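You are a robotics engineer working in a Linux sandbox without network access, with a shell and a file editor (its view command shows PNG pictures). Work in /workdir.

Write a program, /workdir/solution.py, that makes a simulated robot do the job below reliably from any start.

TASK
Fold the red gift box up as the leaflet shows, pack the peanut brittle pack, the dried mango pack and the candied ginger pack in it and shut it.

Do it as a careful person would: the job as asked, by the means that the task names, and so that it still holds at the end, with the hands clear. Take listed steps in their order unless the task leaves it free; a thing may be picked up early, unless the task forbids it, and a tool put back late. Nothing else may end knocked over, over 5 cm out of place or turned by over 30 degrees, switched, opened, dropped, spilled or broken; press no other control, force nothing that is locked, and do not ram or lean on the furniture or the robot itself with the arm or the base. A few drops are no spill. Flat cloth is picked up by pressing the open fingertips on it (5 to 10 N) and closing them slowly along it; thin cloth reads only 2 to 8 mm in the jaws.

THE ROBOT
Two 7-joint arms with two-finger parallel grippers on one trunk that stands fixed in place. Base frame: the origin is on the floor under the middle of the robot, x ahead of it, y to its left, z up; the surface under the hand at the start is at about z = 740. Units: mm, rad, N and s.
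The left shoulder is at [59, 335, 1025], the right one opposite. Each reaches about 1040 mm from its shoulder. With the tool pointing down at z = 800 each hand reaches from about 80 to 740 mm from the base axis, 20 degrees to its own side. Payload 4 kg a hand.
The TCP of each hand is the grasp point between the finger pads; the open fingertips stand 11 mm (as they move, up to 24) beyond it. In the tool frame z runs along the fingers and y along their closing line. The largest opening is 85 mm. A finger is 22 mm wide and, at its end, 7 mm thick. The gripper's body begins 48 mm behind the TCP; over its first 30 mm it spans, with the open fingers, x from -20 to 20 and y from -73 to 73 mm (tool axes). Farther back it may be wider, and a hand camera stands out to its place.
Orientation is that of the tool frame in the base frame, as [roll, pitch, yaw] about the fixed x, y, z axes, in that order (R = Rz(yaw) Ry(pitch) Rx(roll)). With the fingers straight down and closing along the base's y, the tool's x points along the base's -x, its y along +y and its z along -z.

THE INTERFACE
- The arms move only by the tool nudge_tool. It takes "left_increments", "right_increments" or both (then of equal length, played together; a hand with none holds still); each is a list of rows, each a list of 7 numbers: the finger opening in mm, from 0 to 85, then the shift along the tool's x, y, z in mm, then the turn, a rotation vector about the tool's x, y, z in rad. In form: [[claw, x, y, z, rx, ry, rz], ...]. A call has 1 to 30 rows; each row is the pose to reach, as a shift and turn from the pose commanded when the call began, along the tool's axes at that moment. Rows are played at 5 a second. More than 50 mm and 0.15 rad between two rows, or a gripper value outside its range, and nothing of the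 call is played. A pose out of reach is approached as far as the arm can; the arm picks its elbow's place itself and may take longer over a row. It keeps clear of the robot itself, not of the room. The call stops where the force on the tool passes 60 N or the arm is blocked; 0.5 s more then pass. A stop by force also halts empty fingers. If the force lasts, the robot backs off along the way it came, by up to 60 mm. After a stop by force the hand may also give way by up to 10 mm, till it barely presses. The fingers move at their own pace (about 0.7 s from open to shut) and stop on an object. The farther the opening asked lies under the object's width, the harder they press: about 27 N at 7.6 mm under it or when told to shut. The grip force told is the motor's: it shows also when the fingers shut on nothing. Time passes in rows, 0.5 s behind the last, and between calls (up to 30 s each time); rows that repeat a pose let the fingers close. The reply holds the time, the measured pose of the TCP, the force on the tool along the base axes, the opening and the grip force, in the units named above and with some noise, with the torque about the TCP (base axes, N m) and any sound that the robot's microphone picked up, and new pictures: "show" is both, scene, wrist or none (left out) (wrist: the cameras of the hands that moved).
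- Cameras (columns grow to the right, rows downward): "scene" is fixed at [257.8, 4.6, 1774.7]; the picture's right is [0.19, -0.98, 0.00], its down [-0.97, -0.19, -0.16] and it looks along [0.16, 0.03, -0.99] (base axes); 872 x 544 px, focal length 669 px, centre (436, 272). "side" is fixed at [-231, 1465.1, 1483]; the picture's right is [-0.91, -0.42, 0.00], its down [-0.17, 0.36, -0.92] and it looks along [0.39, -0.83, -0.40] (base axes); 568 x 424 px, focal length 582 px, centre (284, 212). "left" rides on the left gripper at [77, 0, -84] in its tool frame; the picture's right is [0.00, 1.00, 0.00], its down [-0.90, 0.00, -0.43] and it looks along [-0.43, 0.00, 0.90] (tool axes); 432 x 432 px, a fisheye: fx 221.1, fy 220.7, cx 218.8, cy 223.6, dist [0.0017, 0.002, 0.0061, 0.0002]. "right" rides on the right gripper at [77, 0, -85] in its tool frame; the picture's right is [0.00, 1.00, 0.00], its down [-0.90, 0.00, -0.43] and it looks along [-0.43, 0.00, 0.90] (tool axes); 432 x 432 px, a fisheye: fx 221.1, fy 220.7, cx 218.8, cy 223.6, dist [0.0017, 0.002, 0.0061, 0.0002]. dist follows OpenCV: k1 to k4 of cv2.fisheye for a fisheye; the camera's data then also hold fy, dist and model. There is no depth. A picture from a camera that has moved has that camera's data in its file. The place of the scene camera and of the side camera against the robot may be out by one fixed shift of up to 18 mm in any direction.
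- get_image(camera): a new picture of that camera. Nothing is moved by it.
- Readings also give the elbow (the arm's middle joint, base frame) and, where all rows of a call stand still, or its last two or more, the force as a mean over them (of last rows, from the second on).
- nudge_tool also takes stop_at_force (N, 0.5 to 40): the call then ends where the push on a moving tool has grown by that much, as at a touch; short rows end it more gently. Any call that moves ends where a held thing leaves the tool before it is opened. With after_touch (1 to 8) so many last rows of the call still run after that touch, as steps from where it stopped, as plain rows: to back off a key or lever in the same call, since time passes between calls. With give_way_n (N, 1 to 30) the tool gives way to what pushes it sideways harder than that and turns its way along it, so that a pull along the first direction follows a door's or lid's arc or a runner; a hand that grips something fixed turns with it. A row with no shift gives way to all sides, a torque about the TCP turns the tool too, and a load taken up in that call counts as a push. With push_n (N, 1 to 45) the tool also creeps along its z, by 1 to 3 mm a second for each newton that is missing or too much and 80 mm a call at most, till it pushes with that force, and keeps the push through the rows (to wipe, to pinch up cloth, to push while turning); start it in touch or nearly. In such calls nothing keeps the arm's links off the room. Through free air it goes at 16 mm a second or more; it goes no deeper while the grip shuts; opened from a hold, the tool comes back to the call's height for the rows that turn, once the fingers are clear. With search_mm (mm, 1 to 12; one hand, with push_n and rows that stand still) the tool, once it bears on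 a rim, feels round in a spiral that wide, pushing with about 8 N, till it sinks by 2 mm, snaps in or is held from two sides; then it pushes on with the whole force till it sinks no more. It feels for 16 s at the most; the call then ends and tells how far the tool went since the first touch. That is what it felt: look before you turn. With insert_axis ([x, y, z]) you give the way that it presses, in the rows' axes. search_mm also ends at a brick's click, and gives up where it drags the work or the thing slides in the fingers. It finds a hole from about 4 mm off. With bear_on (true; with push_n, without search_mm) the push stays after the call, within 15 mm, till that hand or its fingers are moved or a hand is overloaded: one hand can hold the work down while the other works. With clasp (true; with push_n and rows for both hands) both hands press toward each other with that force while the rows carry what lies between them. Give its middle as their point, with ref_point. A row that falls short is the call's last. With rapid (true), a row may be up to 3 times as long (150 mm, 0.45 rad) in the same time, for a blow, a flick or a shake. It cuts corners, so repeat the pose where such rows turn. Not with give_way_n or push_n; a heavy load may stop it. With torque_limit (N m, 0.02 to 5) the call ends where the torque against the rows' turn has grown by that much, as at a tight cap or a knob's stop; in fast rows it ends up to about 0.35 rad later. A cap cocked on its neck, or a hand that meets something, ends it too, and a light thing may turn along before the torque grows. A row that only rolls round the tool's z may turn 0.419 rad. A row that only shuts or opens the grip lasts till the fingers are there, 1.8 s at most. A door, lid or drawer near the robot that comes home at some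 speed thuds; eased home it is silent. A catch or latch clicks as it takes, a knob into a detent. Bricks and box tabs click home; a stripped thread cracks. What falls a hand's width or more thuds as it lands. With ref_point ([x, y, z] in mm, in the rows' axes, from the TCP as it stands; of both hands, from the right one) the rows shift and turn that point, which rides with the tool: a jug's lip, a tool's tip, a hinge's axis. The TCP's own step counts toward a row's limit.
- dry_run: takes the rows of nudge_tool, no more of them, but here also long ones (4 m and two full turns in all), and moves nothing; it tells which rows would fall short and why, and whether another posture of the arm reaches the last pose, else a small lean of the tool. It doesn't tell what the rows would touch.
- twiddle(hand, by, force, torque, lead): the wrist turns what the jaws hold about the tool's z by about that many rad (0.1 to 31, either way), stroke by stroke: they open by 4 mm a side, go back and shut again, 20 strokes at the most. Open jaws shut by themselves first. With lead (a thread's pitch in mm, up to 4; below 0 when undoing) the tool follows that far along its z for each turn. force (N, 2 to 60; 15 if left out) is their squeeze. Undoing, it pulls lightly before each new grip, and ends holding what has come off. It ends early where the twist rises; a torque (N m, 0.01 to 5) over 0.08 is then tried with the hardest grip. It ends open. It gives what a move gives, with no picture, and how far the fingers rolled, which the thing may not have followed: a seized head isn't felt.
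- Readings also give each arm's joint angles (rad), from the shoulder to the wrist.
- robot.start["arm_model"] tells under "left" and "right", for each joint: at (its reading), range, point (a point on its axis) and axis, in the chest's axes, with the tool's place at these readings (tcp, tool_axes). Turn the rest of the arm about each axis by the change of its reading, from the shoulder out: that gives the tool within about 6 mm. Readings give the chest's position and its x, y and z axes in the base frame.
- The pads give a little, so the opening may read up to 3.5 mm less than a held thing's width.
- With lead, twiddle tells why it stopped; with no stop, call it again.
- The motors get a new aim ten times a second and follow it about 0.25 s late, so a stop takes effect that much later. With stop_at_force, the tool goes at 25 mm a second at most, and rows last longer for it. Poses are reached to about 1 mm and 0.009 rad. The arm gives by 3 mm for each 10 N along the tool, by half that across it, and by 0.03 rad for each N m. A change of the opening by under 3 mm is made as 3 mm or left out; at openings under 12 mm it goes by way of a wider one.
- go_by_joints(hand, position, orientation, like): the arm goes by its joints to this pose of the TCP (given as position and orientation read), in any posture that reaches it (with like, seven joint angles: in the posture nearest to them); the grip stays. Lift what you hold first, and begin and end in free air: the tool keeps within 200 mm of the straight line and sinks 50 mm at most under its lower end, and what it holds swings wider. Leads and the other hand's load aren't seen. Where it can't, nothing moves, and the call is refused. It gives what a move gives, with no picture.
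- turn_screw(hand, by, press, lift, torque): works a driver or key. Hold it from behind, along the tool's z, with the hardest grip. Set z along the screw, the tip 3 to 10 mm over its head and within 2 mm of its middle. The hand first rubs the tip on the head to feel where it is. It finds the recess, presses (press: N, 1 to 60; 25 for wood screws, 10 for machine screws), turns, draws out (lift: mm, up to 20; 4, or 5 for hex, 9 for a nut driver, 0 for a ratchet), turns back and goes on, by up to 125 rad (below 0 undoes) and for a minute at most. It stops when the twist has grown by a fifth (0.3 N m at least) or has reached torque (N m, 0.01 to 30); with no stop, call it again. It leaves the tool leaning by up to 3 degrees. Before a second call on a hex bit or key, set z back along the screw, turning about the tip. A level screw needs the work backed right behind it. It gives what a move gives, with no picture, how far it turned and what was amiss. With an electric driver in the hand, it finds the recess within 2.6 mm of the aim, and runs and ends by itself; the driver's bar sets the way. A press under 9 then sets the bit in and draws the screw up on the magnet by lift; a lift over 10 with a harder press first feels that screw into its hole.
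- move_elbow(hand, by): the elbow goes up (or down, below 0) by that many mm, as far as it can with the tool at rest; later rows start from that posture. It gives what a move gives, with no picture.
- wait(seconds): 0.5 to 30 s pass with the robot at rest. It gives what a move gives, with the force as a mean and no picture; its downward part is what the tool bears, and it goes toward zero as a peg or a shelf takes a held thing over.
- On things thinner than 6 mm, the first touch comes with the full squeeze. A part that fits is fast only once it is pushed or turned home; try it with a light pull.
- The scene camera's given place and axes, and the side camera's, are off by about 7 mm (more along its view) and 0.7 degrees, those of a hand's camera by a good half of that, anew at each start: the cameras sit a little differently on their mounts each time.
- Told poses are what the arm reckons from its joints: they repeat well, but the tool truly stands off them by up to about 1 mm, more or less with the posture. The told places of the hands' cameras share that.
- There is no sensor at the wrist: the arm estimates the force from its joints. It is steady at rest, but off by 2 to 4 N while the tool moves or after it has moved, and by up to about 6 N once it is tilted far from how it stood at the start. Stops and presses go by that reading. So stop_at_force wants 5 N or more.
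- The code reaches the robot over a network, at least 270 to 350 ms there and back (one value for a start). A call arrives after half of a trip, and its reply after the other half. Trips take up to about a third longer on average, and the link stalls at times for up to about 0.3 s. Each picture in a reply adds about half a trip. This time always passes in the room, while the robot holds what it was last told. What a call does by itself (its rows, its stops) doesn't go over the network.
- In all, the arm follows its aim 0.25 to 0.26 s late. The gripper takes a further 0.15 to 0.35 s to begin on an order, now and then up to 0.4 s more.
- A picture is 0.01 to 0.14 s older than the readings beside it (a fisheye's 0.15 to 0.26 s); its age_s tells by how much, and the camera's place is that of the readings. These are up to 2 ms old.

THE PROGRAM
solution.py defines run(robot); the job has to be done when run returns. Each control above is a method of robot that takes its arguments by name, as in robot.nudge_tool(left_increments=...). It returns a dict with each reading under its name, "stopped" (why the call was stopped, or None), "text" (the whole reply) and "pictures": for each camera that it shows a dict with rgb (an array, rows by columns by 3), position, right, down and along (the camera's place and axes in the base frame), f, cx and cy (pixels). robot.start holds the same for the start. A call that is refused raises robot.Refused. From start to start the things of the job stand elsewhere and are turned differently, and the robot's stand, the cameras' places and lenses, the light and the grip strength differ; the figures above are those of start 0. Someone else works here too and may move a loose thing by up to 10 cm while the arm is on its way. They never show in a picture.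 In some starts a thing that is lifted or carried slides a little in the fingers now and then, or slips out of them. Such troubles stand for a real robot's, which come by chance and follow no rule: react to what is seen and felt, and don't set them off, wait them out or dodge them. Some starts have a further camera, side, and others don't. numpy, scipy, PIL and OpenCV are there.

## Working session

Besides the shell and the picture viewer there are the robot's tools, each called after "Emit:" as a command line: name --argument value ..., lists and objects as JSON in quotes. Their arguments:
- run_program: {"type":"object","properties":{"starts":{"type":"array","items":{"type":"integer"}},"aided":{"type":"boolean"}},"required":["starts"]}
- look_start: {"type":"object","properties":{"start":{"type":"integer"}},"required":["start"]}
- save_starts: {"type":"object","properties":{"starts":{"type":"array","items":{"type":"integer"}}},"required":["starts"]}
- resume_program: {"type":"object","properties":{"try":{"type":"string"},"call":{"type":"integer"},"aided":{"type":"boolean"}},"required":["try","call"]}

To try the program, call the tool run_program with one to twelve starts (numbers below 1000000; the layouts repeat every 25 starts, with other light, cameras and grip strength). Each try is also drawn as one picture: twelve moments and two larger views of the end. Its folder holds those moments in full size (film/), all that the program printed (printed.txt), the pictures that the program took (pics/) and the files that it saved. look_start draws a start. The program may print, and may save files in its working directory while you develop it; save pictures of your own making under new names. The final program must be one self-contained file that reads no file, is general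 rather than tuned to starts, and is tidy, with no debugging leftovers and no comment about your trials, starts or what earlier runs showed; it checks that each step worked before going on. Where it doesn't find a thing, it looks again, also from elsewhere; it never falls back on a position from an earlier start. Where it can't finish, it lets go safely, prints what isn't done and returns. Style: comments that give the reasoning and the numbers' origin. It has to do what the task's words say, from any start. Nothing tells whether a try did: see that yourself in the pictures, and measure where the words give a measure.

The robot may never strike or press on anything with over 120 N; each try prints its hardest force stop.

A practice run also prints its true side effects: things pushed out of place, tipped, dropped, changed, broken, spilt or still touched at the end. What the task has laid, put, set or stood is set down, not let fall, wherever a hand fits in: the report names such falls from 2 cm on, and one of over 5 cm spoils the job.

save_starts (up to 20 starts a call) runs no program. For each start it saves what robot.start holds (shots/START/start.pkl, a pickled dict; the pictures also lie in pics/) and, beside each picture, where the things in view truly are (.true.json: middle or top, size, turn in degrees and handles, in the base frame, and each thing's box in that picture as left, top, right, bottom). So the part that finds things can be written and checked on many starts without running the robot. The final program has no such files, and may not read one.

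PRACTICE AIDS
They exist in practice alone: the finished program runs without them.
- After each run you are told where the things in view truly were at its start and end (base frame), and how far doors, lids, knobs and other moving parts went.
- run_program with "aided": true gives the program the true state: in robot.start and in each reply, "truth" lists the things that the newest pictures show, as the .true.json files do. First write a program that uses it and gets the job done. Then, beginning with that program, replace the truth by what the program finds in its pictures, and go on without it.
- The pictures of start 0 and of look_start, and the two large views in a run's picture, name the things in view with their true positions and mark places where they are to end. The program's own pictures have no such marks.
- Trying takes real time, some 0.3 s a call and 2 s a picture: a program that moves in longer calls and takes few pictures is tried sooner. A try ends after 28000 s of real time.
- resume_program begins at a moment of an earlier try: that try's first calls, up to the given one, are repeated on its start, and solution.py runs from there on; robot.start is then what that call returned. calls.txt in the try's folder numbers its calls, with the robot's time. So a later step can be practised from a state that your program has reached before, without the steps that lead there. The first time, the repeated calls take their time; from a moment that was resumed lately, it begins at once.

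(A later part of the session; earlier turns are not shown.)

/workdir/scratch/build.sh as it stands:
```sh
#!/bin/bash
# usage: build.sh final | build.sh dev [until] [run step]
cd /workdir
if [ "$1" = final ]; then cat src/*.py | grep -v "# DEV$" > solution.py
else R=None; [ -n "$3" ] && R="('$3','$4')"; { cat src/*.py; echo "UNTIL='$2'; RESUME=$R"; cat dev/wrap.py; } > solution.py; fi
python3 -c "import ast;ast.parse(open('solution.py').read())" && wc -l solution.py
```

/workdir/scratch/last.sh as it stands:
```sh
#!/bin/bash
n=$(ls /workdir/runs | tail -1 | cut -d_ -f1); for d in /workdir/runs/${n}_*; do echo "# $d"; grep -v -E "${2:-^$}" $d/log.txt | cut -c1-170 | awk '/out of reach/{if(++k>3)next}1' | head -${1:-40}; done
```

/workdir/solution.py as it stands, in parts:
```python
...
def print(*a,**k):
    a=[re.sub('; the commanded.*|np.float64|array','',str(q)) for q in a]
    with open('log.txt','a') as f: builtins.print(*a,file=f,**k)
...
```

Emit:
run_program --starts '[52,54,63,66,73,53,61,59]' --aided true

```text
start 52: the program ran to its end; ended at 767 s after 406 calls; force stops 0; side effects: none; picture: runs/050_start52/film.png
truly, at the start (base frame, mm): red gift box middle [337.0, 224.0, 741.0], turned 4.0 degrees; peanut brittle pack middle [291.0, -127.0, 758.0], turned -113.0 degrees; red gift box inside top [337.0, 226.0, 743.0], turned 4.0 degrees; dried mango pack middle [363.0, -157.0, 758.0], turned -113.0 degrees; candied ginger pack middle [435.0, -187.0, 758.0], turned -113.0 degrees; red gift box right back ear middle [446.0, 329.0, 741.0], turned to 0.0 degrees (shut 90.0, open 0.0); red gift box right side middle [453.0, 232.0, 741.0], turned to 0.0 degrees (shut 90.0, open 0.0); sweets board middle [363.0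, -157.0, 744.0], turned -113.0 degrees; gift box leaflet middle [674.0, 181.0, 873.0], turned -109.0 degrees; red gift box back wall middle [331.0, 322.0, 741.0], turned to -0.0 degrees (shut 90.0, open 0.0); red gift box right lid wing middle [429.0, 425.0, 741.0], turned to 0.0 degrees (shut 90.0, open 0.0); red gift box right front ear middle [459.0, 132.0, 741.0], turned to -0.0 degrees (shut 90.0, open 0.0); red gift box lid middle [324.0, 415.0, 741.0], turned to -0.0 degrees (shut 90.0, open 0.0); red gift box front wall middle [344.0, 126.0, 741.0], turned to -0.0 degrees (shut 90.0, open 0.0); red gift box inner wall middle [347.0, 72.0, 741.0], turned to 0.0 degrees (shut 90.0, open 0.0); red gift box wall top middle [346.0, 99.0, 741.0], turned to -0.0 degrees (shut 90.0, open 0.0)
truly, at the end (base frame, mm): red gift box middle [387.0, 254.0, 741.0], turned -13.0 degrees; peanut brittle pack middle [439.0, 249.0, 753.0], turned -102.0 degrees; red gift box inside top [387.0, 255.0, 743.0], turned -13.0 degrees; dried mango pack middle [398.0, 258.0, 753.0], turned -102.0 degrees; candied ginger pack middle [334.0, 268.0, 753.0], turned -103.0 degrees; red gift box left front ear middle [310.0, 198.0, 766.0], turned to 89.6 degrees (shut 90.0, open 0.0); red gift box wall top middle [371.0, 184.0, 790.0], turned to 84.3 degrees (shut 90.0, open 0.0); red gift box front wall middle [370.0, 181.0, 766.0], turned to 89.4 degrees (shut 90.0, open 0.0); red gift box inner wall middle [372.0, 188.0, 767.0], turned to 94.8 degrees (shut 90.0, open 0.0); red gift box lid flap middle [373.0, 192.0, 770.0], turned to 87.2 degrees (shut 90.0, open 0.0); red gift box left back ear middle [339.0, 337.0, 766.0], turned to 89.4 degrees (shut 90.0, open 0.0); red gift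 box back wall middle [403.0, 327.0, 766.0], turned to 87.3 degrees (shut 90.0, open 0.0); red gift box right front ear middle [432.0, 171.0, 766.0], turned to 89.6 degrees (shut 90.0, open 0.0); red gift box left side middle [297.0, 274.0, 766.0], turned to 89.5 degrees (shut 90.0, open 0.0); red gift box left lid wing middle [304.0, 277.0, 772.0], turned to 93.1 degrees (shut 90.0, open 0.0); red gift box right back ear middle [465.0, 309.0, 766.0], turned to 89.4 degrees (shut 90.0, open 0.0)
truly, parts that move: red gift box right back ear turns from 90 (shut) to 0 (open) degrees: 0 at the start, -75.8 to 149.7 on the way, 89.4 at the end; red gift box right side turns from 90 (shut) to 0 (open) degrees: 0 at the start, 0 to 160 on the way, 89.5 at the end; red gift box back wall turns from 90 (shut) to 0 (open) degrees: -0 at the start, -0.8 to 90.5 on the way, 87.3 at the end; red gift box right lid wing turns from 90 (shut) to 0 (open) degrees: 0 at the start, 0 to 162 on the way, 93.4 at the end; red gift box right front ear turns from 90 (shut) to 0 (open) degrees: -0 at the start, -75.8 to 149.8 on the way, 89.6 at the end; red gift box lid turns from 90 (shut) to 0 (open) degrees: -0 at the start, -2.1 to 92.4 on the way, 92.4 at the end; red gift box front wall turns from 90 (shut) to 0 (open) degrees: -0 at the start, -0.1 to 90.6 on the way, 89.4 at the end; red gift box inner wall turns from 90 (shut) to 0 (open) degrees: 0 at the start, 0 to 125.8 on the way, 94.8 at the end

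start 54: the program ran to its end; ended at 807 s after 414 calls; force stops 0; side effects: none; picture: runs/050_start54/film.png
truly, at the start (base frame, mm): red gift box middle [354.0, 330.0, 741.0], turned 1.0 degrees; peanut brittle pack middle [269.0, -214.0, 758.0], turned -50.0 degrees; red gift box inside top [354.0, 332.0, 743.0], turned 1.0 degrees; dried mango pack middle [329.0, -164.0, 758.0], turned -50.0 degrees; candied ginger pack middle [388.0, -113.0, 758.0], turned -50.0 degrees; red gift box right side middle [470.0, 332.0, 741.0], turned to 0.0 degrees (shut 90.0, open 0.0); red gift box right back ear middle [468.0, 430.0, 741.0], turned to 0.0 degrees (shut 90.0, open 0.0); red gift box back wall middle [352.0, 428.0, 741.0], turned to -0.0 degrees (shut 90.0, open 0.0); red gift box right front ear middle [471.0, 232.0, 741.0], turned to -0.0 degrees (shut 90.0, open 0.0); red gift box right lid wing middle [456.0, 526.0, 741.0], turned to 0.0 degrees (shut 90.0, open 0.0); red gift box front wall middle [355.0, 232.0, 741.0], turned to -0.0 degrees (shut 90.0, open 0.0); red gift box lid middle [351.0, 521.0, 741.0], turned to -0.0 degrees (shut 90.0, open 0.0); red gift box wall top middle [356.0, 204.0, 741.0], turned to -0.0 degrees (shut 90.0, open 0.0); sweets board middle [329.0, -164.0, 744.0], turned -50.0 degrees; red gift box inner wall middle [356.0, 177.0, 741.0], turned to 0.0 degrees (shut 90.0, open 0.0); gift box leaflet middle [661.0, 122.0, 873.0], turned -107.0 degrees
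truly, at the end (base frame, mm): red gift box middle [386.0, 225.0, 741.0], turned -14.0 degrees; peanut brittle pack middle [436.0, 216.0, 753.0], turned -105.0 degrees; red gift box inside top [386.0, 227.0, 743.0], turned -14.0 degrees; dried mango pack middle [395.0, 227.0, 753.0], turned -105.0 degrees; candied ginger pack middle [332.0, 242.0, 753.0], turned -104.0 degrees; red gift box left front ear middle [308.0, 171.0, 766.0], turned to 89.6 degrees (shut 90.0, open 0.0); red gift box wall top middle [368.0, 156.0, 790.0], turned to 89.5 degrees (shut 90.0, open 0.0); red gift box front wall middle [368.0, 153.0, 766.0], turned to 89.4 degrees (shut 90.0, open 0.0); red gift box inner wall middle [369.0, 160.0, 766.0], turned to 89.7 degrees (shut 90.0, open 0.0); red gift box lid flap middle [370.0, 164.0, 770.0], turned to 87.0 degrees (shut 90.0, open 0.0); red gift box left back ear middle [340.0, 310.0, 766.0], turned to 89.4 degrees (shut 90.0, open 0.0); red gift box back wall middle [404.0, 298.0, 766.0], turned to 87.4 degrees (shut 90.0, open 0.0); red gift box right front ear middle [429.0, 141.0, 766.0], turned to 89.6 degrees (shut 90.0, open 0.0); red gift box left side middle [297.0, 247.0, 766.0], turned to 89.5 degrees (shut 90.0, open 0.0); red gift box left lid wing middle [304.0, 250.0, 771.0], turned to 94.0 degrees (shut 90.0, open 0.0); red gift box right back ear middle [466.0, 278.0, 766.0], turned to 89.4 degrees (shut 90.0, open 0.0)
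truly, parts that move: red gift box right side turns from 90 (shut) to 0 (open) degrees: 0 at the start, 0 to 159.9 on the way, 89.1 at the end; red gift box right back ear turns from 90 (shut) to 0 (open) degrees: 0 at the start, -75.5 to 147.1 on the way, 89.4 at the end; red gift box back wall turns from 90 (shut) to 0 (open) degrees: -0 at the start, -0.8 to 90.5 on the way, 87.4 at the end; red gift box right front ear turns from 90 (shut) to 0 (open) degrees: -0 at the start, -75.5 to 149.1 on the way, 89.6 at the end; red gift box right lid wing turns from 90 (shut) to 0 (open) degrees: 0 at the start, 0 to 164.9 on the way, 95.6 at the end; red gift box front wall turns from 90 (shut) to 0 (open) degrees: -0 at the start, -0.1 to 90.6 on the way, 89.4 at the end; red gift box lid turns from 90 (shut) to 0 (open) degrees: -0 at the start, -1.9 to 92.7 on the way, 92.6 at the end; red gift box wall top turns from 90 (shut) to 0 (open) degrees: -0 at the start, -1.4 to 91.6 on the way, 89.5 at the end

start 63: the program ran to its end; ended at 794 s after 421 calls; force stops 0; side effects: none; picture: runs/050_start63/film.png
truly, at the start (base frame, mm): red gift box middle [432.0, 92.0, 741.0], turned 8.0 degrees; peanut brittle pack middle [531.0, -330.0, 758.0], turned -162.0 degrees; red gift box inside top [431.0, 94.0, 743.0], turned 8.0 degrees; dried mango pack middle [555.0, -404.0, 758.0], turned -162.0 degrees; candied ginger pack middle [579.0, -478.0, 758.0], turned -162.0 degrees; red gift box right side middle [546.0, 109.0, 741.0], turned to 0.0 degrees (shut 90.0, open 0.0); sweets board middle [555.0, -404.0, 744.0], turned -162.0 degrees; red gift box right front ear middle [560.0, 10.0, 741.0], turned to -0.0 degrees (shut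 90.0, open 0.0); red gift box right back ear middle [532.0, 205.0, 741.0], turned to 0.0 degrees (shut 90.0, open 0.0); red gift box front wall middle [446.0, -5.0, 741.0], turned to -0.0 degrees (shut 90.0, open 0.0); gift box leaflet middle [759.0, -13.0, 873.0], turned -109.0 degrees; red gift box back wall middle [418.0, 190.0, 741.0], turned to -0.0 degrees (shut 90.0, open 0.0); red gift box wall top middle [449.0, -32.0, 741.0], turned to -0.0 degrees (shut 90.0, open 0.0); red gift box inner wall middle [453.0, -59.0, 741.0], turned to 0.0 degrees (shut 90.0, open 0.0); red gift box right lid wing middle [508.0, 299.0, 741.0], turned to 0.0 degrees (shut 90.0, open 0.0); red gift box left side middle [317.0, 76.0, 741.0], turned to 0.0 degrees (shut 90.0, open 0.0)
truly, at the end (base frame, mm): red gift box middle [469.0, 69.0, 741.0], turned -8.0 degrees; peanut brittle pack middle [521.0, 69.0, 753.0], turned -99.0 degrees; red gift box inside top [469.0, 71.0, 743.0], turned -8.0 degrees; dried mango pack middle [479.0, 75.0, 753.0], turned -98.0 degrees; candied ginger pack middle [416.0, 82.0, 753.0], turned -98.0 degrees; red gift box left front ear middle [397.0, 8.0, 766.0], turned to 89.6 degrees (shut 90.0, open 0.0); red gift box wall top middle [459.0, -1.0, 790.0], turned to 85.0 degrees (shut 90.0, open 0.0); red gift box front wall middle [459.0, -4.0, 766.0], turned to 89.4 degrees (shut 90.0, open 0.0); red gift box inner wall middle [460.0, 3.0, 766.0], turned to 94.1 degrees (shut 90.0, open 0.0); red gift box lid flap middle [460.0, 7.0, 771.0], turned to 87.4 degrees (shut 90.0, open 0.0); red gift box left back ear middle [415.0, 149.0, 766.0], turned to 89.4 degrees (shut 90.0, open 0.0); red gift box back wall middle [480.0, 144.0,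 766.0], turned to 87.3 degrees (shut 90.0, open 0.0); red gift box right front ear middle [521.0, -10.0, 766.0], turned to 89.6 degrees (shut 90.0, open 0.0); red gift box left side middle [378.0, 82.0, 766.0], turned to 89.5 degrees (shut 90.0, open 0.0); red gift box left lid wing middle [385.0, 85.0, 772.0], turned to 94.6 degrees (shut 90.0, open 0.0); red gift box right back ear middle [543.0, 130.0, 766.0], turned to 89.4 degrees (shut 90.0, open 0.0)
truly, parts that move: red gift box right side turns from 90 (shut) to 0 (open) degrees: 0 at the start, 0 to 159.1 on the way, 89.5 at the end; red gift box right front ear turns from 90 (shut) to 0 (open) degrees: -0 at the start, -72.9 to 148.6 on the way, 89.6 at the end; red gift box right back ear turns from 90 (shut) to 0 (open) degrees: 0 at the start, -72.9 to 147.8 on the way, 89.4 at the end; red gift box front wall turns from 90 (shut) to 0 (open) degrees: -0 at the start, -0.1 to 90.7 on the way, 89.4 at the end; red gift box back wall turns from 90 (shut) to 0 (open) degrees: -0 at the start, -0.8 to 90.5 on the way, 87.3 at the end; red gift box wall top turns from 90 (shut) to 0 (open) degrees: -0 at the start, -0.9 to 85.2 on the way, 85 at the end; red gift box inner wall turns from 90 (shut) to 0 (open) degrees: 0 at the start, 0 to 124.8 on the way, 94.1 at the end; red gift box right lid wing turns from 90 (shut) to 0 (open) degrees: 0 at the start, 0 to 165.1 on the way, 95.6 at the end

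start 66: the program ran to its end; ended at 767 s after 402 calls; force stops 0; side effects: none; picture: runs/050_start66/film.png
truly, at the start (base frame, mm): red gift box middle [503.0, 254.0, 741.0], turned -7.0 degrees; peanut brittle pack middle [403.0, -177.0, 758.0], turned -109.0 degrees; red gift box inside top [503.0, 256.0, 743.0], turned -7.0 degrees; dried mango pack middle [477.0, -203.0, 758.0], turned -109.0 degrees; candied ginger pack middle [550.0, -229.0, 758.0], turned -109.0 degrees; red gift box front wall middle [490.0, 157.0, 741.0], turned to -0.0 degrees (shut 90.0, open 0.0); red gift box wall top middle [487.0, 129.0, 741.0], turned to -0.0 degrees (shut 90.0, open 0.0); red gift box inner wall middle [483.0, 103.0, 741.0], turned to 0.0 degrees (shut 90.0, open 0.0); red gift box right side middle [617.0, 240.0, 741.0], turned to 0.0 degrees (shut 90.0, open 0.0); red gift box right front ear middle [605.0, 140.0, 741.0], turned to -0.0 degrees (shut 90.0, open 0.0); red gift box left side middle [388.0, 269.0, 741.0], turned to 0.0 degrees (shut 90.0, open 0.0); sweets board middle [477.0, -203.0, 744.0], turned -109.0 degrees; red gift box left front ear middle [375.0, 170.0, 741.0], turned to -0.0 degrees (shut 90.0, open 0.0); red gift box back wall middle [515.0, 352.0, 741.0], turned to -0.0 degrees (shut 90.0, open 0.0); red gift box right back ear middle [629.0, 336.0, 741.0], turned to 0.0 degrees (shut 90.0, open 0.0); red gift box left back ear middle [400.0, 366.0, 741.0], turned to 0.0 degrees (shut 90.0, open 0.0)
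truly, at the end (base frame, mm): red gift box middle [524.0, 132.0, 741.0], turned 3.0 degrees; peanut brittle pack middle [574.0, 143.0, 753.0], turned -86.0 degrees; red gift box inside top [524.0, 134.0, 743.0], turned 3.0 degrees; dried mango pack middle [531.0, 138.0, 753.0], turned -86.0 degrees; candied ginger pack middle [468.0, 134.0, 753.0], turned -86.0 degrees; red gift box left front ear middle [466.0, 58.0, 766.0], turned to 89.6 degrees (shut 90.0, open 0.0); red gift box wall top middle [528.0, 61.0, 790.0], turned to 87.6 degrees (shut 90.0, open 0.0); red gift box front wall middle [528.0, 58.0, 766.0], turned to 89.4 degrees (shut 90.0, open 0.0); red gift box inner wall middle [528.0, 65.0, 766.0], turned to 91.5 degrees (shut 90.0, open 0.0); red gift box lid flap middle [528.0, 69.0, 763.0], turned to 86.7 degrees (shut 90.0, open 0.0); red gift box left back ear middle [455.0, 199.0, 766.0], turned to 89.5 degrees (shut 90.0, open 0.0); red gift box back wall middle [519.0, 207.0, 766.0], turned to 89.4 degrees (shut 90.0, open 0.0); sweets board middle [477.0, -203.0, 744.0], turned -109.0 degrees; red gift box right front ear middle [590.0, 65.0, 766.0], turned to 89.6 degrees (shut 90.0, open 0.0); red gift box left side middle [432.0, 127.0, 766.0], turned to 89.5 degrees (shut 90.0, open 0.0); red gift box left lid wing middle [438.0, 131.0, 768.0], turned to 93.6 degrees (shut 90.0, open 0.0)
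truly, parts that move: red gift box front wall turns from 90 (shut) to 0 (open) degrees: -0 at the start, -0.1 to 90.6 on the way, 89.4 at the end; red gift box wall top turns from 90 (shut) to 0 (open) degrees: -0 at the start, -0 to 89.3 on the way, 87.6 at the end; red gift box inner wall turns from 90 (shut) to 0 (open) degrees: 0 at the start, 0 to 125.3 on the way, 91.5 at the end; red gift box right side turns from 90 (shut) to 0 (open) degrees: 0 at the start, 0 to 159.5 on the way, 89.5 at the end; red gift box right front ear turns from 90 (shut) to 0 (open) degrees: -0 at the start, -74.2 to 147.4 on the way, 89.6 at the end; red gift box left side turns from 90 (shut) to 0 (open) degrees: 0 at the start, 0 to 159.9 on the way, 89.5 at the end; red gift box left front ear turns from 90 (shut) to 0 (open) degrees: -0 at the start, -75.5 to 146.7 on the way, 89.6 at the end; red gift box back wall turns from 90 (shut) to 0 (open) degrees: -0 at the start, -0.8 to 90.5 on the way, 89.4 at the end

start 73: the program ran to its end; ended at 845 s after 440 calls; force stops 0; side effects: none; picture: runs/050_start73/film.png
truly, at the start (base frame, mm): red gift box middle [348.0, 150.0, 741.0], turned -164.0 degrees; peanut brittle pack middle [363.0, -212.0, 758.0], turned 162.0 degrees; red gift box inside top [349.0, 149.0, 743.0], turned -164.0 degrees; dried mango pack middle [338.0, -286.0, 758.0], turned 162.0 degrees; candied ginger pack middle [314.0, -360.0, 758.0], turned 162.0 degrees; red gift box lid middle [401.0, -34.0, 741.0], turned to -0.0 degrees (shut 90.0, open 0.0); red gift box back wall middle [375.0, 56.0, 741.0], turned to -0.0 degrees (shut 90.0, open 0.0); red gift box right lid wing middle [300.0, -65.0, 741.0],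 turned to 0.0 degrees (shut 90.0, open 0.0); red gift box right back ear middle [264.0, 25.0, 741.0], turned to 0.0 degrees (shut 90.0, open 0.0); yellow t-shirt middle [691.0, -417.0, 772.0], its own corners (two of the hem, then the upper outer ends) [[589.0, -444.0, 742.0], [678.0, -459.0, 741.0], [764.0, -489.0, 743.0], [653.0, -324.0, 741.0]], the middle of its top edge [787.0, -383.0, 749.0], 23% lying open; red gift box left lid wing middle [503.0, -8.0, 741.0], turned to 0.0 degrees (shut 90.0, open 0.0); red gift box lid flap middle [425.0, -119.0, 741.0], turned to 0.0 degrees (shut 90.0, open 0.0); red gift box left back ear middle [486.0, 88.0, 741.0], turned to 0.0 degrees (shut 90.0, open 0.0); sweets board middle [338.0, -286.0, 744.0], turned 162.0 degrees; red gift box right side middle [237.0, 119.0, 741.0], turned to 0.0 degrees (shut 90.0, open 0.0); red gift box left side middle [460.0, 182.0, 741.0], turned to 0.0 degrees (shut 90.0, open 0.0)
truly, at the end (base frame, mm): red gift box middle [444.0, 156.0, 741.0], turned 167.0 degrees; peanut brittle pack middle [493.0, 137.0, 753.0], turned 78.0 degrees; red gift box inside top [444.0, 155.0, 743.0], turned 167.0 degrees; dried mango pack middle [452.0, 149.0, 753.0], turned 78.0 degrees; candied ginger pack middle [388.0, 162.0, 753.0], turned 78.0 degrees; red gift box right front ear middle [399.0, 240.0, 766.0], turned to 89.6 degrees (shut 90.0, open 0.0); red gift box wall top middle [460.0, 225.0, 790.0], turned to 88.7 degrees (shut 90.0, open 0.0); red gift box front wall middle [461.0, 229.0, 766.0], turned to 89.4 degrees (shut 90.0, open 0.0); red gift box inner wall middle [459.0, 222.0, 766.0], turned to 90.5 degrees (shut 90.0, open 0.0); red gift box lid flap middle [458.0,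 217.0, 769.0], turned to 86.7 degrees (shut 90.0, open 0.0); red gift box right back ear middle [365.0, 102.0, 766.0], turned to 89.4 degrees (shut 90.0, open 0.0); red gift box back wall middle [427.0, 83.0, 766.0], turned to 87.4 degrees (shut 90.0, open 0.0); red gift box left front ear middle [521.0, 211.0, 766.0], turned to 89.6 degrees (shut 90.0, open 0.0); red gift box right side middle [355.0, 177.0, 766.0], turned to 89.5 degrees (shut 90.0, open 0.0); red gift box left back ear middle [491.0, 73.0, 766.0], turned to 89.4 degrees (shut 90.0, open 0.0); red gift box right lid wing middle [360.0, 171.0, 771.0], turned to 95.9 degrees (shut 90.0, open 0.0)
truly, parts that move: red gift box lid turns from 90 (shut) to 0 (open) degrees: -0 at the start, -2 to 92.9 on the way, 92.9 at the end; red gift box back wall turns from 90 (shut) to 0 (open) degrees: -0 at the start, -0.9 to 90.6 on the way, 87.4 at the end; red gift box right lid wing turns from 90 (shut) to 0 (open) degrees: 0 at the start, 0 to 165.8 on the way, 95.9 at the end; red gift box right back ear turns from 90 (shut) to 0 (open) degrees: 0 at the start, -75.9 to 149.1 on the way, 89.4 at the end; red gift box left lid wing turns from 90 (shut) to 0 (open) degrees: 0 at the start, 0 to 164.8 on the way, 95.3 at the end; red gift box lid flap turns from 90 (shut) to 0 (open) degrees: 0 at the start, -3.9 to 130.1 on the way, 86.7 at the end; red gift box left back ear turns from 90 (shut) to 0 (open) degrees: 0 at the start, -74.1 to 147.3 on the way, 89.4 at the end; red gift box right side turns from 90 (shut) to 0 (open) degrees: 0 at the start, 0 to 160 on the way, 89.5 at the end

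start 53: the program ran to its end; ended at 788 s after 425 calls; force stops 0; side effects: none; picture: runs/050_start53/film.png
truly, at the start (base frame, mm): red gift box middle [492.0, 104.0, 741.0], turned 179.0 degrees; peanut brittle pack middle [470.0, -300.0, 758.0], turned -119.0 degrees; red gift box inside top [492.0, 102.0, 743.0], turned 179.0 degrees; dried mango pack middle [539.0, -338.0, 758.0], turned -119.0 degrees; candied ginger pack middle [607.0, -376.0, 758.0], turned -119.0 degrees; sweets board middle [539.0, -338.0, 744.0], turned -119.0 degrees; red gift box left side middle [608.0, 102.0, 741.0], turned to 0.0 degrees (shut 90.0, open 0.0); red gift box back wall middle [490.0, 6.0, 741.0], turned to -0.0 degrees (shut 90.0, open 0.0); red gift box left back ear middle [606.0, 4.0, 741.0], turned to 0.0 degrees (shut 90.0, open 0.0); red gift box front wall middle [495.0, 202.0, 741.0], turned to -0.0 degrees (shut 90.0, open 0.0); red gift box left front ear middle [610.0, 201.0, 741.0], turned to -0.0 degrees (shut 90.0, open 0.0); red gift box wall top middle [495.0, 230.0, 741.0], turned to -0.0 degrees (shut 90.0, open 0.0); red gift box right side middle [377.0, 107.0, 741.0], turned to 0.0 degrees (shut 90.0, open 0.0); red gift box inner wall middle [496.0, 257.0, 741.0], turned to 0.0 degrees (shut 90.0, open 0.0); red gift box right back ear middle [375.0, 9.0, 741.0], turned to 0.0 degrees (shut 90.0, open 0.0); red gift box lid middle [488.0, -87.0, 741.0], turned to -0.0 degrees (shut 90.0, open 0.0)
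truly, at the end (base frame, mm): red gift box middle [529.0, 102.0, 741.0], turned 171.0 degrees; peanut brittle pack middle [577.0, 85.0, 753.0], turned -99.0 degrees; red gift box inside top [528.0, 101.0, 743.0], turned 171.0 degrees; dried mango pack middle [536.0, 94.0, 753.0], turned -99.0 degrees; candied ginger pack middle [472.0, 104.0, 753.0], turned -99.0 degrees; red gift box right front ear middle [478.0, 182.0, 766.0], turned to 89.6 degrees (shut 90.0, open 0.0); red gift box wall top middle [540.0, 173.0, 790.0], turned to 88.3 degrees (shut 90.0, open 0.0); red gift box front wall middle [540.0, 176.0, 766.0], turned to 89.4 degrees (shut 90.0, open 0.0); red gift box inner wall middle [539.0, 169.0, 766.0], turned to 90.9 degrees (shut 90.0, open 0.0); red gift box lid flap middle [538.0, 165.0, 763.0], turned to 86.5 degrees (shut 90.0, open 0.0); red gift box right back ear middle [454.0, 42.0, 766.0], turned to 89.5 degrees (shut 90.0, open 0.0); red gift box back wall middle [517.0, 29.0, 766.0], turned to 89.2 degrees (shut 90.0, open 0.0); red gift box left front ear middle [601.0, 163.0, 766.0], turned to 89.6 degrees (shut 90.0, open 0.0); red gift box right side middle [438.0, 117.0, 766.0], turned to 89.5 degrees (shut 90.0, open 0.0); red gift box left back ear middle [581.0, 22.0, 766.0], turned to 89.5 degrees (shut 90.0, open 0.0); red gift box right lid wing middle [444.0, 112.0, 768.0], turned to 95.2 degrees (shut 90.0, open 0.0)
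truly, parts that move: red gift box left side turns from 90 (shut) to 0 (open) degrees: 0 at the start, 0 to 159 on the way, 89.5 at the end; red gift box back wall turns from 90 (shut) to 0 (open) degrees: -0 at the start, -0.9 to 90.6 on the way, 89.2 at the end; red gift box left back ear turns from 90 (shut) to 0 (open) degrees: 0 at the start, -72.4 to 147.8 on the way, 89.5 at the end; red gift box front wall turns from 90 (shut) to 0 (open) degrees: -0 at the start, -0.1 to 90.6 on the way, 89.4 at the end; red gift box left front ear turns from 90 (shut) to 0 (open) degrees: -0 at the start, -72.4 to 148.3 on the way, 89.6 at the end; red gift box wall top turns from 90 (shut) to 0 (open) degrees: -0 at the start, -0 to 90.1 on the way, 88.3 at the end; red gift box right side turns from 90 (shut) to 0 (open) degrees: 0 at the start, 0 to 159.7 on the way, 89.5 at the end; red gift box inner wall turns from 90 (shut) to 0 (open) degrees: 0 at the start, 0 to 124.3 on the way, 90.9 at the end

start 61: the program ran to its end; ended at 812 s after 444 calls; force stops 0; side effects: none; picture: runs/050_start61/film.png
truly, at the start (base frame, mm): red gift box middle [508.0, 188.0, 741.0], turned -160.0 degrees; peanut brittle pack middle [481.0, -170.0, 758.0], turned 151.0 degrees; red gift box inside top [509.0, 186.0, 743.0], turned -160.0 degrees; dried mango pack middle [443.0, -239.0, 758.0], turned 151.0 degrees; candied ginger pack middle [405.0, -307.0, 758.0], turned 151.0 degrees; sweets board middle [443.0, -239.0, 744.0], turned 151.0 degrees; red gift box right side middle [400.0, 148.0, 741.0], turned to 0.0 degrees (shut 90.0, open 0.0); red gift box right back ear middle [434.0, 56.0, 741.0], turned to 0.0 degrees (shut 90.0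, open 0.0); red gift box right front ear middle [365.0, 241.0, 741.0], turned to -0.0 degrees (shut 90.0, open 0.0); red gift box back wall middle [543.0, 96.0, 741.0], turned to -0.0 degrees (shut 90.0, open 0.0); red gift box front wall middle [474.0, 280.0, 741.0], turned to -0.0 degrees (shut 90.0, open 0.0); red gift box wall top middle [464.0, 306.0, 741.0], turned to -0.0 degrees (shut 90.0, open 0.0); red gift box inner wall middle [455.0, 331.0, 741.0], turned to 0.0 degrees (shut 90.0, open 0.0); red gift box right lid wing middle [478.0, -31.0, 741.0], turned to 0.0 degrees (shut 90.0, open 0.0); red gift box left side middle [617.0, 228.0, 741.0], turned to 0.0 degrees (shut 90.0, open 0.0); red gift box lid middle [575.0, 9.0, 741.0], turned to -0.0 degrees (shut 90.0, open 0.0)
truly, at the end (base frame, mm): red gift box middle [508.0, 215.0, 741.0], turned 165.0 degrees; peanut brittle pack middle [557.0, 196.0, 753.0], turned 75.0 degrees; red gift box inside top [507.0, 214.0, 743.0], turned 165.0 degrees; dried mango pack middle [517.0, 209.0, 753.0], turned 75.0 degrees; candied ginger pack middle [452.0, 221.0, 753.0], turned 76.0 degrees; red gift box right front ear middle [465.0, 300.0, 766.0], turned to 89.6 degrees (shut 90.0, open 0.0); red gift box wall top middle [525.0, 284.0, 790.0], turned to 84.2 degrees (shut 90.0, open 0.0); red gift box front wall middle [526.0, 287.0, 766.0], turned to 89.4 degrees (shut 90.0, open 0.0); red gift box inner wall middle [524.0, 280.0, 767.0], turned to 94.9 degrees (shut 90.0, open 0.0); red gift box lid flap middle [523.0, 276.0, 771.0], turned to 87.5 degrees (shut 90.0, open 0.0); red gift box right back ear middle [427.0, 163.0, 766.0], turned to 89.4 degrees (shut 90.0, open 0.0); red gift box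 back wall middle [489.0, 143.0, 766.0], turned to 87.3 degrees (shut 90.0, open 0.0); red gift box left front ear middle [586.0, 268.0, 766.0], turned to 89.6 degrees (shut 90.0, open 0.0); red gift box left back ear middle [552.0, 130.0, 766.0], turned to 89.4 degrees (shut 90.0, open 0.0); red gift box right side middle [419.0, 238.0, 766.0], turned to 89.5 degrees (shut 90.0, open 0.0); red gift box right lid wing middle [425.0, 233.0, 772.0], turned to 98.2 degrees (shut 90.0, open 0.0)
truly, parts that move: red gift box right side turns from 90 (shut) to 0 (open) degrees: 0 at the start, 0 to 159.5 on the way, 89.5 at the end; red gift box right back ear turns from 90 (shut) to 0 (open) degrees: 0 at the start, -74.1 to 146.8 on the way, 89.4 at the end; red gift box right front ear turns from 90 (shut) to 0 (open) degrees: -0 at the start, -74.2 to 146.4 on the way, 89.6 at the end; red gift box back wall turns from 90 (shut) to 0 (open) degrees: -0 at the start, -0.9 to 90.6 on the way, 87.3 at the end; red gift box front wall turns from 90 (shut) to 0 (open) degrees: -0 at the start, -0 to 90.6 on the way, 89.4 at the end; red gift box wall top turns from 90 (shut) to 0 (open) degrees: -0 at the start, -0 to 85.2 on the way, 84.2 at the end; red gift box inner wall turns from 90 (shut) to 0 (open) degrees: 0 at the start, 0 to 123.5 on the way, 94.9 at the end; red gift box right lid wing turns from 90 (shut) to 0 (open) degrees: 0 at the start, 0 to 169.9 on the way, 98.2 at the end

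start 59: the program ran to its end; ended at 804 s after 405 calls; force stops 0; side effects: none; picture: runs/050_start59/film.png
truly, at the start (base frame, mm): red gift box middle [392.0, 239.0, 741.0], turned 163.0 degrees; peanut brittle pack middle [439.0, -139.0, 758.0], turned -176.0 degrees; red gift box inside top [392.0, 238.0, 743.0], turned 163.0 degrees; dried mango pack middle [444.0, -216.0, 758.0], turned -176.0 degrees; candied ginger pack middle [449.0, -294.0, 758.0], turned -176.0 degrees; gift box leaflet middle [660.0, 81.0, 873.0], turned -99.0 degrees; red gift box left side middle [503.0, 205.0, 741.0], turned to 0.0 degrees (shut 90.0, open 0.0); red gift box left back ear middle [474.0, 112.0, 741.0], turned to 0.0 degrees (shut 90.0, open 0.0); red gift box left front ear middle [532.0, 301.0, 741.0], turned to -0.0 degrees (shut 90.0, open 0.0); red gift box back wall middle [363.0, 146.0, 741.0], turned to -0.0 degrees (shut 90.0, open 0.0); red gift box front wall middle [421.0, 333.0, 741.0], turned to -0.0 degrees (shut 90.0, open 0.0); sweets board middle [444.0, -216.0, 744.0], turned -176.0 degrees; red gift box left lid wing middle [436.0, 23.0, 741.0], turned to 0.0 degrees (shut 90.0, open 0.0); red gift box wall top middle [430.0, 360.0, 741.0], turned to -0.0 degrees (shut 90.0, open 0.0); red gift box inner wall middle [437.0, 385.0, 741.0], turned to 0.0 degrees (shut 90.0, open 0.0); red gift box lid middle [336.0, 57.0, 741.0], turned to -0.0 degrees (shut 90.0, open 0.0)
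truly, at the end (base frame, mm): red gift box middle [389.0, 253.0, 741.0], turned 168.0 degrees; peanut brittle pack middle [436.0, 232.0, 753.0], turned -102.0 degrees; red gift box inside top [389.0, 252.0, 743.0], turned 168.0 degrees; dried mango pack middle [396.0, 244.0, 753.0], turned -102.0 degrees; candied ginger pack middle [335.0, 257.0, 753.0], turned -102.0 degrees; red gift box right front ear middle [343.0, 336.0, 766.0], turned to 89.6 degrees (shut 90.0, open 0.0); red gift box wall top middle [404.0, 323.0, 790.0], turned to 84.8 degrees (shut 90.0, open 0.0); red gift box front wall middle [404.0, 326.0, 766.0], turned to 89.4 degrees (shut 90.0, open 0.0); red gift box inner wall middle [403.0, 319.0, 767.0], turned to 94.3 degrees (shut 90.0, open 0.0); red gift box lid flap middle [402.0, 315.0, 768.0], turned to 86.3 degrees (shut 90.0, open 0.0); red gift box right back ear middle [311.0, 197.0, 766.0], turned to 89.4 degrees (shut 90.0, open 0.0); red gift box back wall middle [373.0, 180.0, 766.0], turned to 87.5 degrees (shut 90.0, open 0.0); red gift box left front ear middle [465.0, 310.0, 766.0], turned to 89.6 degrees (shut 90.0, open 0.0); red gift box right side middle [299.0, 272.0, 766.0], turned to 89.6 degrees (shut 90.0, open 0.0); red gift box right lid wing middle [305.0, 267.0, 770.0], turned to 97.4 degrees (shut 90.0, open 0.0); red gift box left back ear middle [438.0, 171.0, 766.0], turned to 89.4 degrees (shut 90.0, open 0.0)
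truly, parts that move: red gift box left side turns from 90 (shut) to 0 (open) degrees: 0 at the start, 0 to 160 on the way, 89.6 at the end; red gift box left back ear turns from 90 (shut) to 0 (open) degrees: 0 at the start, -75.9 to 146.3 on the way, 89.4 at the end; red gift box left front ear turns from 90 (shut) to 0 (open) degrees: -0 at the start, -76 to 149.3 on the way, 89.6 at the end; red gift box back wall turns from 90 (shut) to 0 (open) degrees: -0 at the start, -0.9 to 90.6 on the way, 87.5 at the end; red gift box front wall turns from 90 (shut) to 0 (open) degrees: -0 at the start, -0.1 to 90.6 on the way, 89.4 at the end; red gift box left lid wing turns from 90 (shut) to 0 (open) degrees: 0 at the start, 0 to 166.3 on the way, 96.6 at the end; red gift box wall top turns from 90 (shut) to 0 (open) degrees: -0 at the start, -0.4 to 86.2 on the way, 84.8 at the end; red gift box inner wall turns from 90 (shut) to 0 (open) degrees: 0 at the start, 0 to 123.7 on the way, 94.3 at the end
```

```bash
cd /workdir; scratch/last.sh 30 '^ c[0-9]|^  \. |heard.*click|^box|^ slide|held thing'; for d in runs/050_*; do grep -h -E '\. (home|entered)' $d/log.txt | cut -c1-150; tail -n 6 $d/log.txt | grep '^ c'; done
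```

```text
# /workdir/runs/050_start52
  TEXT c117 raise_elbow left hand out of reach, approached as far as the arm can: row 1
placed [-56.2   8.3  50.7]
  TEXT c339 raise_elbow right hand out of reach, approached as far as the arm can: row 1
DONE
end c406 t766 elbow (536.9, 'press') end 788.0
# /workdir/runs/050_start53
  TEXT c125 raise_elbow left hand out of reach, approached as far as the arm can: row 1
placed [-55.5   8.7  52. ]
  TEXT c359 raise_elbow left hand out of reach, approached as far as the arm can: row 1
DONE
end c425 t787 elbow (600.1, 'raise_front_wall') end 590.0
# /workdir/runs/050_start54
  TEXT c125 raise_elbow left hand out of reach, approached as far as the arm can: row 1
placed [-56.2   7.9  50.2]
  TEXT c348 raise_elbow right hand out of reach, approached as far as the arm can: row 1
DONE
end c414 t806 elbow (498.0, 'slide') end 743.0
# /workdir/runs/050_start59
  TEXT c113 raise_elbow left hand out of reach, approached as far as the arm can: row 1
placed [-53.9   8.6  51.6]
  TEXT c338 raise_elbow left hand out of reach, approached as far as the arm can: row 1
DONE
end c405 t802 elbow (592.1, 'raise_front_wall') end 740.0
# /workdir/runs/050_start61
  TEXT c149 raise_elbow left hand out of reach, approached as far as the arm can: row 1
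placed [-54.8  10.9  53.7]
  TEXT c377 raise_elbow left hand out of reach, approached as far as the arm can: row 1
DONE
end c444 t811 elbow (601.9, 'raise_front_wall') end 689.0
# /workdir/runs/050_start63
  TEXT c133 raise_elbow left hand out of reach, approached as far as the arm can: row 1
placed [-54.6   8.5  51.2]
  TEXT c355 raise_elbow right hand out of reach, approached as far as the arm can: row 1
DONE
end c421 t793 elbow (451.2, 'shut_lid') end 590.0
# /workdir/runs/050_start66
  TEXT c114 raise_elbow left hand out of reach, approached as far as the arm can: row 1
placed [-55.5   7.7  50.4]
  TEXT c335 raise_elbow right hand out of reach, approached as far as the arm can: row 1
DONE
end c402 t766 elbow (500.0, 'survey') end 740.0
# /workdir/runs/050_start73
  TEXT c136 raise_elbow left hand out of reach, approached as far as the arm can: row 1
placed [-55.   10.3  52.4]
  TEXT c372 raise_elbow left hand out of reach, approached as far as the arm can: row 1
DONE
end c440 t844 elbow (633.9, 'raise_front_wall') end 638.0
  . entered c394 e [ 0.2 -1.1] tilt 0 ('F', [2, 4, 3], [0, 0, 0]) ('F', [1, 0, 4], [0, -1, 0]) fl=92 L=88
  . home c397 e [-0.3 -1.5 -0.1] tilt 0 ('F', [1, 1, 3], [0, 0, -1]) ('F', [0, -1, 25], [0, 0, 7]) L=92 fl=88
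 c403 t762 cost0.02 mv3 e-1.2,0.6,-0.1 bw=87/87 L=89/92 fl=89/87 Nbe=88/89
 c406 t766 cost0.01 mv1 e-0.5,0.3,-0.1 Fbe=88/89
  . entered c413 e [-0.1 -1.6] tilt 0 ('F', [-1, 2, -4], [0, 0, 0]) ('F', [0, 2, 4], [0, 0, 0]) fl=92 L=88
  . home c416 e [ 0.3 -1.4  0.1] tilt 0 ('F', [-1, 2, -4], [0, 0, 0]) ('F', [-3, -2, 15], [0, 1, 8]) L=92 fl=88
 c422 t783 cost0.07 mv2 e-1.2,-1.2,0.3 bw=89/89 L=104/94 fl=91/86 Nbe=88/90
 c425 t787 cost0.00 mv4 e1.1,-1.4,0.6 L=89 Fbe=88/90
  . entered c402 e [1.5 0.4] tilt 0 ('F', [-1, 2, -2], [-1, 1, 0]) ('F', [1, 0, 3], [0, 0, 0]) fl=93 L=87
  . home c405 e [ 1.2 -0.5 -0. ] tilt 0 ('F', [-1, 1, -2], [-1, 0, 0]) ('F', [-1, -3, 22], [0, 1, 7]) L=93 fl=88
 c411 t801 cost0.02 mv4 e-1.4,1.2,-0.2 bw=88/87 L=84/93 fl=92/87 Nbe=88/89
 c414 t806 cost0.01 mv5 e1.4,0.6,0.2 Fbe=88/89
  . entered c393 e [ 0.2 -0.1] tilt 0 ('F', [0, 1, 0], [0, 0, -1]) ('F', [3, 5, 3], [0, 1, -2]) L=91 fl=89 bw=89
  . home c396 e [ 0.1 -0.3 -0.2] tilt 0 ('F', [0, 2, 0], [0, 0, -1]) ('F', [-1, -4, 14], [0, 2, 7]) bw=91
 c402 t797 cost0.02 mv4 e-1.9,0.5,0.4 bw=87/88 L=89/93 fl=96/86 Fbe=88 Nbe=88/89
 c405 t802 cost0.01 mv4 e0.7,0.5,0.6 
  . entered c432 e [-0.2  2.1] tilt 0 ('F', [-1, 4, -1], [0, 2, -1]) ('F', [2, -1, 4], [1, 0, 1]) fl=94 L=86
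  . home c435 e [-0.3  0.3 -0.2] tilt 0 ('F', [1, 2, 0], [1, 1, -1]) ('F', [-1, -6, 12], [0, 1, 8]) L=92 fl=88 Fs=90
 c441 t807 cost0.01 mv3 e-2.5,-1.2,0.0 bw=85/87 L=90/92 fl=90/88 Nbe=88/89
 c444 t811 cost0.01 mv4 e-0.1,-0.5,0.3 Fbe=88/89
  . entered c409 e [-0.6 -0.1] tilt 0 ('F', [-2, 1, -1], [1, 1, -1]) ('F', [1, -1, 4], [0, -1, 1]) fl=94 L=86
  . home c412 e [-0.2 -0.4  0.3] tilt 0 ('F', [-2, 0, -1], [0, 0, 0]) ('F', [-2, -4, 18], [0, 0, 8]) L=92 fl=88 Fs=90
 c418 t789 cost0.02 mv3 e-2.2,-0.1,-0.2 bw=87/87 L=96/92 fl=99/87 Nbe=88/89
 c421 t793 cost0.01 mv3 e-0.0,-0.0,-0.1 L=88 Fbe=88/89
  . entered c390 e [ 0.5 -0.8] tilt 0 ('F', [1, 2, 0], [1, 0, 0]) ('F', [-1, -2, -2], [0, -1, 0]) fl=93 L=87
  . home c393 e [-0.1 -1.   0.1] tilt 0 ('F', [1, 0, 2], [0, -1, 0]) ('F', [-4, -1, 12], [0, 1, 7]) L=93 fl=87
 c399 t762 cost0.02 mv2 e-1.6,-0.4,0.2 bw=88/89 L=92/93 fl=93/87 Nbe=88/90
 c402 t766 cost0.01 mv3 e0.1,-0.5,0.3 L=86
  . entered c426 e [ 0.3 -0.4] tilt 0 ('F', [2, 0, 0], [0, 0, -1]) ('F', [1, -1, 2], [0, 0, 0]) fl=92 L=88
  . home c429 e [ 0.4 -0.3 -0.2] tilt 0 ('F', [1, 0, 0], [0, 0, -1]) ('F', [0, -5, 12], [-1, 1, 7]) L=92 fl=88
 c437 t839 cost0.02 mv2 e-1.8,-1.1,-0.2 bw=87/87 L=92/93 fl=92/87 Nbe=88/89
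 c440 t844 cost0.01 mv3 e0.2,-0.9,-0.1 Fbe=88/89
```

```bash
cd /workdir; cp -r src dev/src_050; scratch/build.sh final; python3 -m pyflakes solution.py 2>&1 | head; grep -n -i -E 'DEV|dbg|peek|truth|start [0-9]|trial|open\(' solution.py; awk 'length>130' solution.py | wc -l; awk 'length>120' solution.py | wc -l
```

```text
1387 solution.py
python3.13: No module named pyflakes
2
24
```

```bash
cd /workdir; ls scratch pics dev | grep -i -E 'leaf|\.png' | head -40; cat > scratch/unused.py <<'E'
import ast,sys
src=open('/workdir/solution.py').read(); t=ast.parse(src)
names=[n.id for n in ast.walk(t) if isinstance(n,ast.Name) and isinstance(n.ctx,ast.Load)]+[n.attr for n in ast.walk(t) if isinstance(n,ast.Attribute) and isinstance(n.ctx,ast.Load)]
for n in ast.walk(t):
    if isinstance(n,(ast.FunctionDef,ast.ClassDef)) and n.name not in names and not n.name.startswith('__'): print('unused def',n.name)
    if isinstance(n,ast.FunctionDef):
        used={q.id for q in ast.walk(n) if isinstance(q,ast.Name) and isinstance(q.ctx,ast.Load)}
        for a in n.args.args:
            if a.arg not in used and a.arg not in('self','cls','_'): print('unused arg',n.name,a.arg)
        for q in ast.walk(n):
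            if isinstance(q,ast.Name) and isinstance(q.ctx,ast.Store) and q.id not in used and q.id!='_': print('unused var',n.name,q.id)
    if isinstance(n,ast.Attribute) and isinstance(n.ctx,ast.Store) and n.attr not in names: print('unused attr',n.attr)
for n in t.body:
    if isinstance(n,ast.Assign):
        for q in ast.walk(n.targets[0]):
            if isinstance(q,ast.Name) and q.id not in names: print('unused global',q.id)
E
python3 scratch/unused.py; awk 'length>120{print FILENAME": "FNR": "length}' src/*.py | tr '\n' ' '
```

```text
a.png
m.png
t48.png
unused var find_tumbled stats
unused def run
src/d_packs.py: 62: 121 src/d_packs.py: 182: 127 src/d_packs.py: 194: 122 src/f_job.py: 24: 122 src/f_job.py: 93: 122 src/f_job.py: 138: 123 src/f_job.py: 157: 130 src/g_fold.py: 17: 148 src/g_fold.py: 109: 122 src/g_fold.py: 111: 122 src/g_fold.py: 156: 127 src/g_fold.py: 159: 122 src/g_fold.py: 164: 129 src/g_fold.py: 198: 128 src/g_fold.py: 203: 122 src/g_fold.py: 227: 125 src/h_pack.py: 32: 131 src/h_pack.py: 91: 127 src/h_pack.py: 149: 122 src/h_pack.py: 166: 130 src/h_pack.py: 194: 126 src/i_lid.py: 39: 128 src/i_lid.py: 46: 121 src/i_lid.py: 80: 124 src/i_lid.py: 84: 132 src/i_lid.py: 85: 166 src/i_lid.py: 100: 121 
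```

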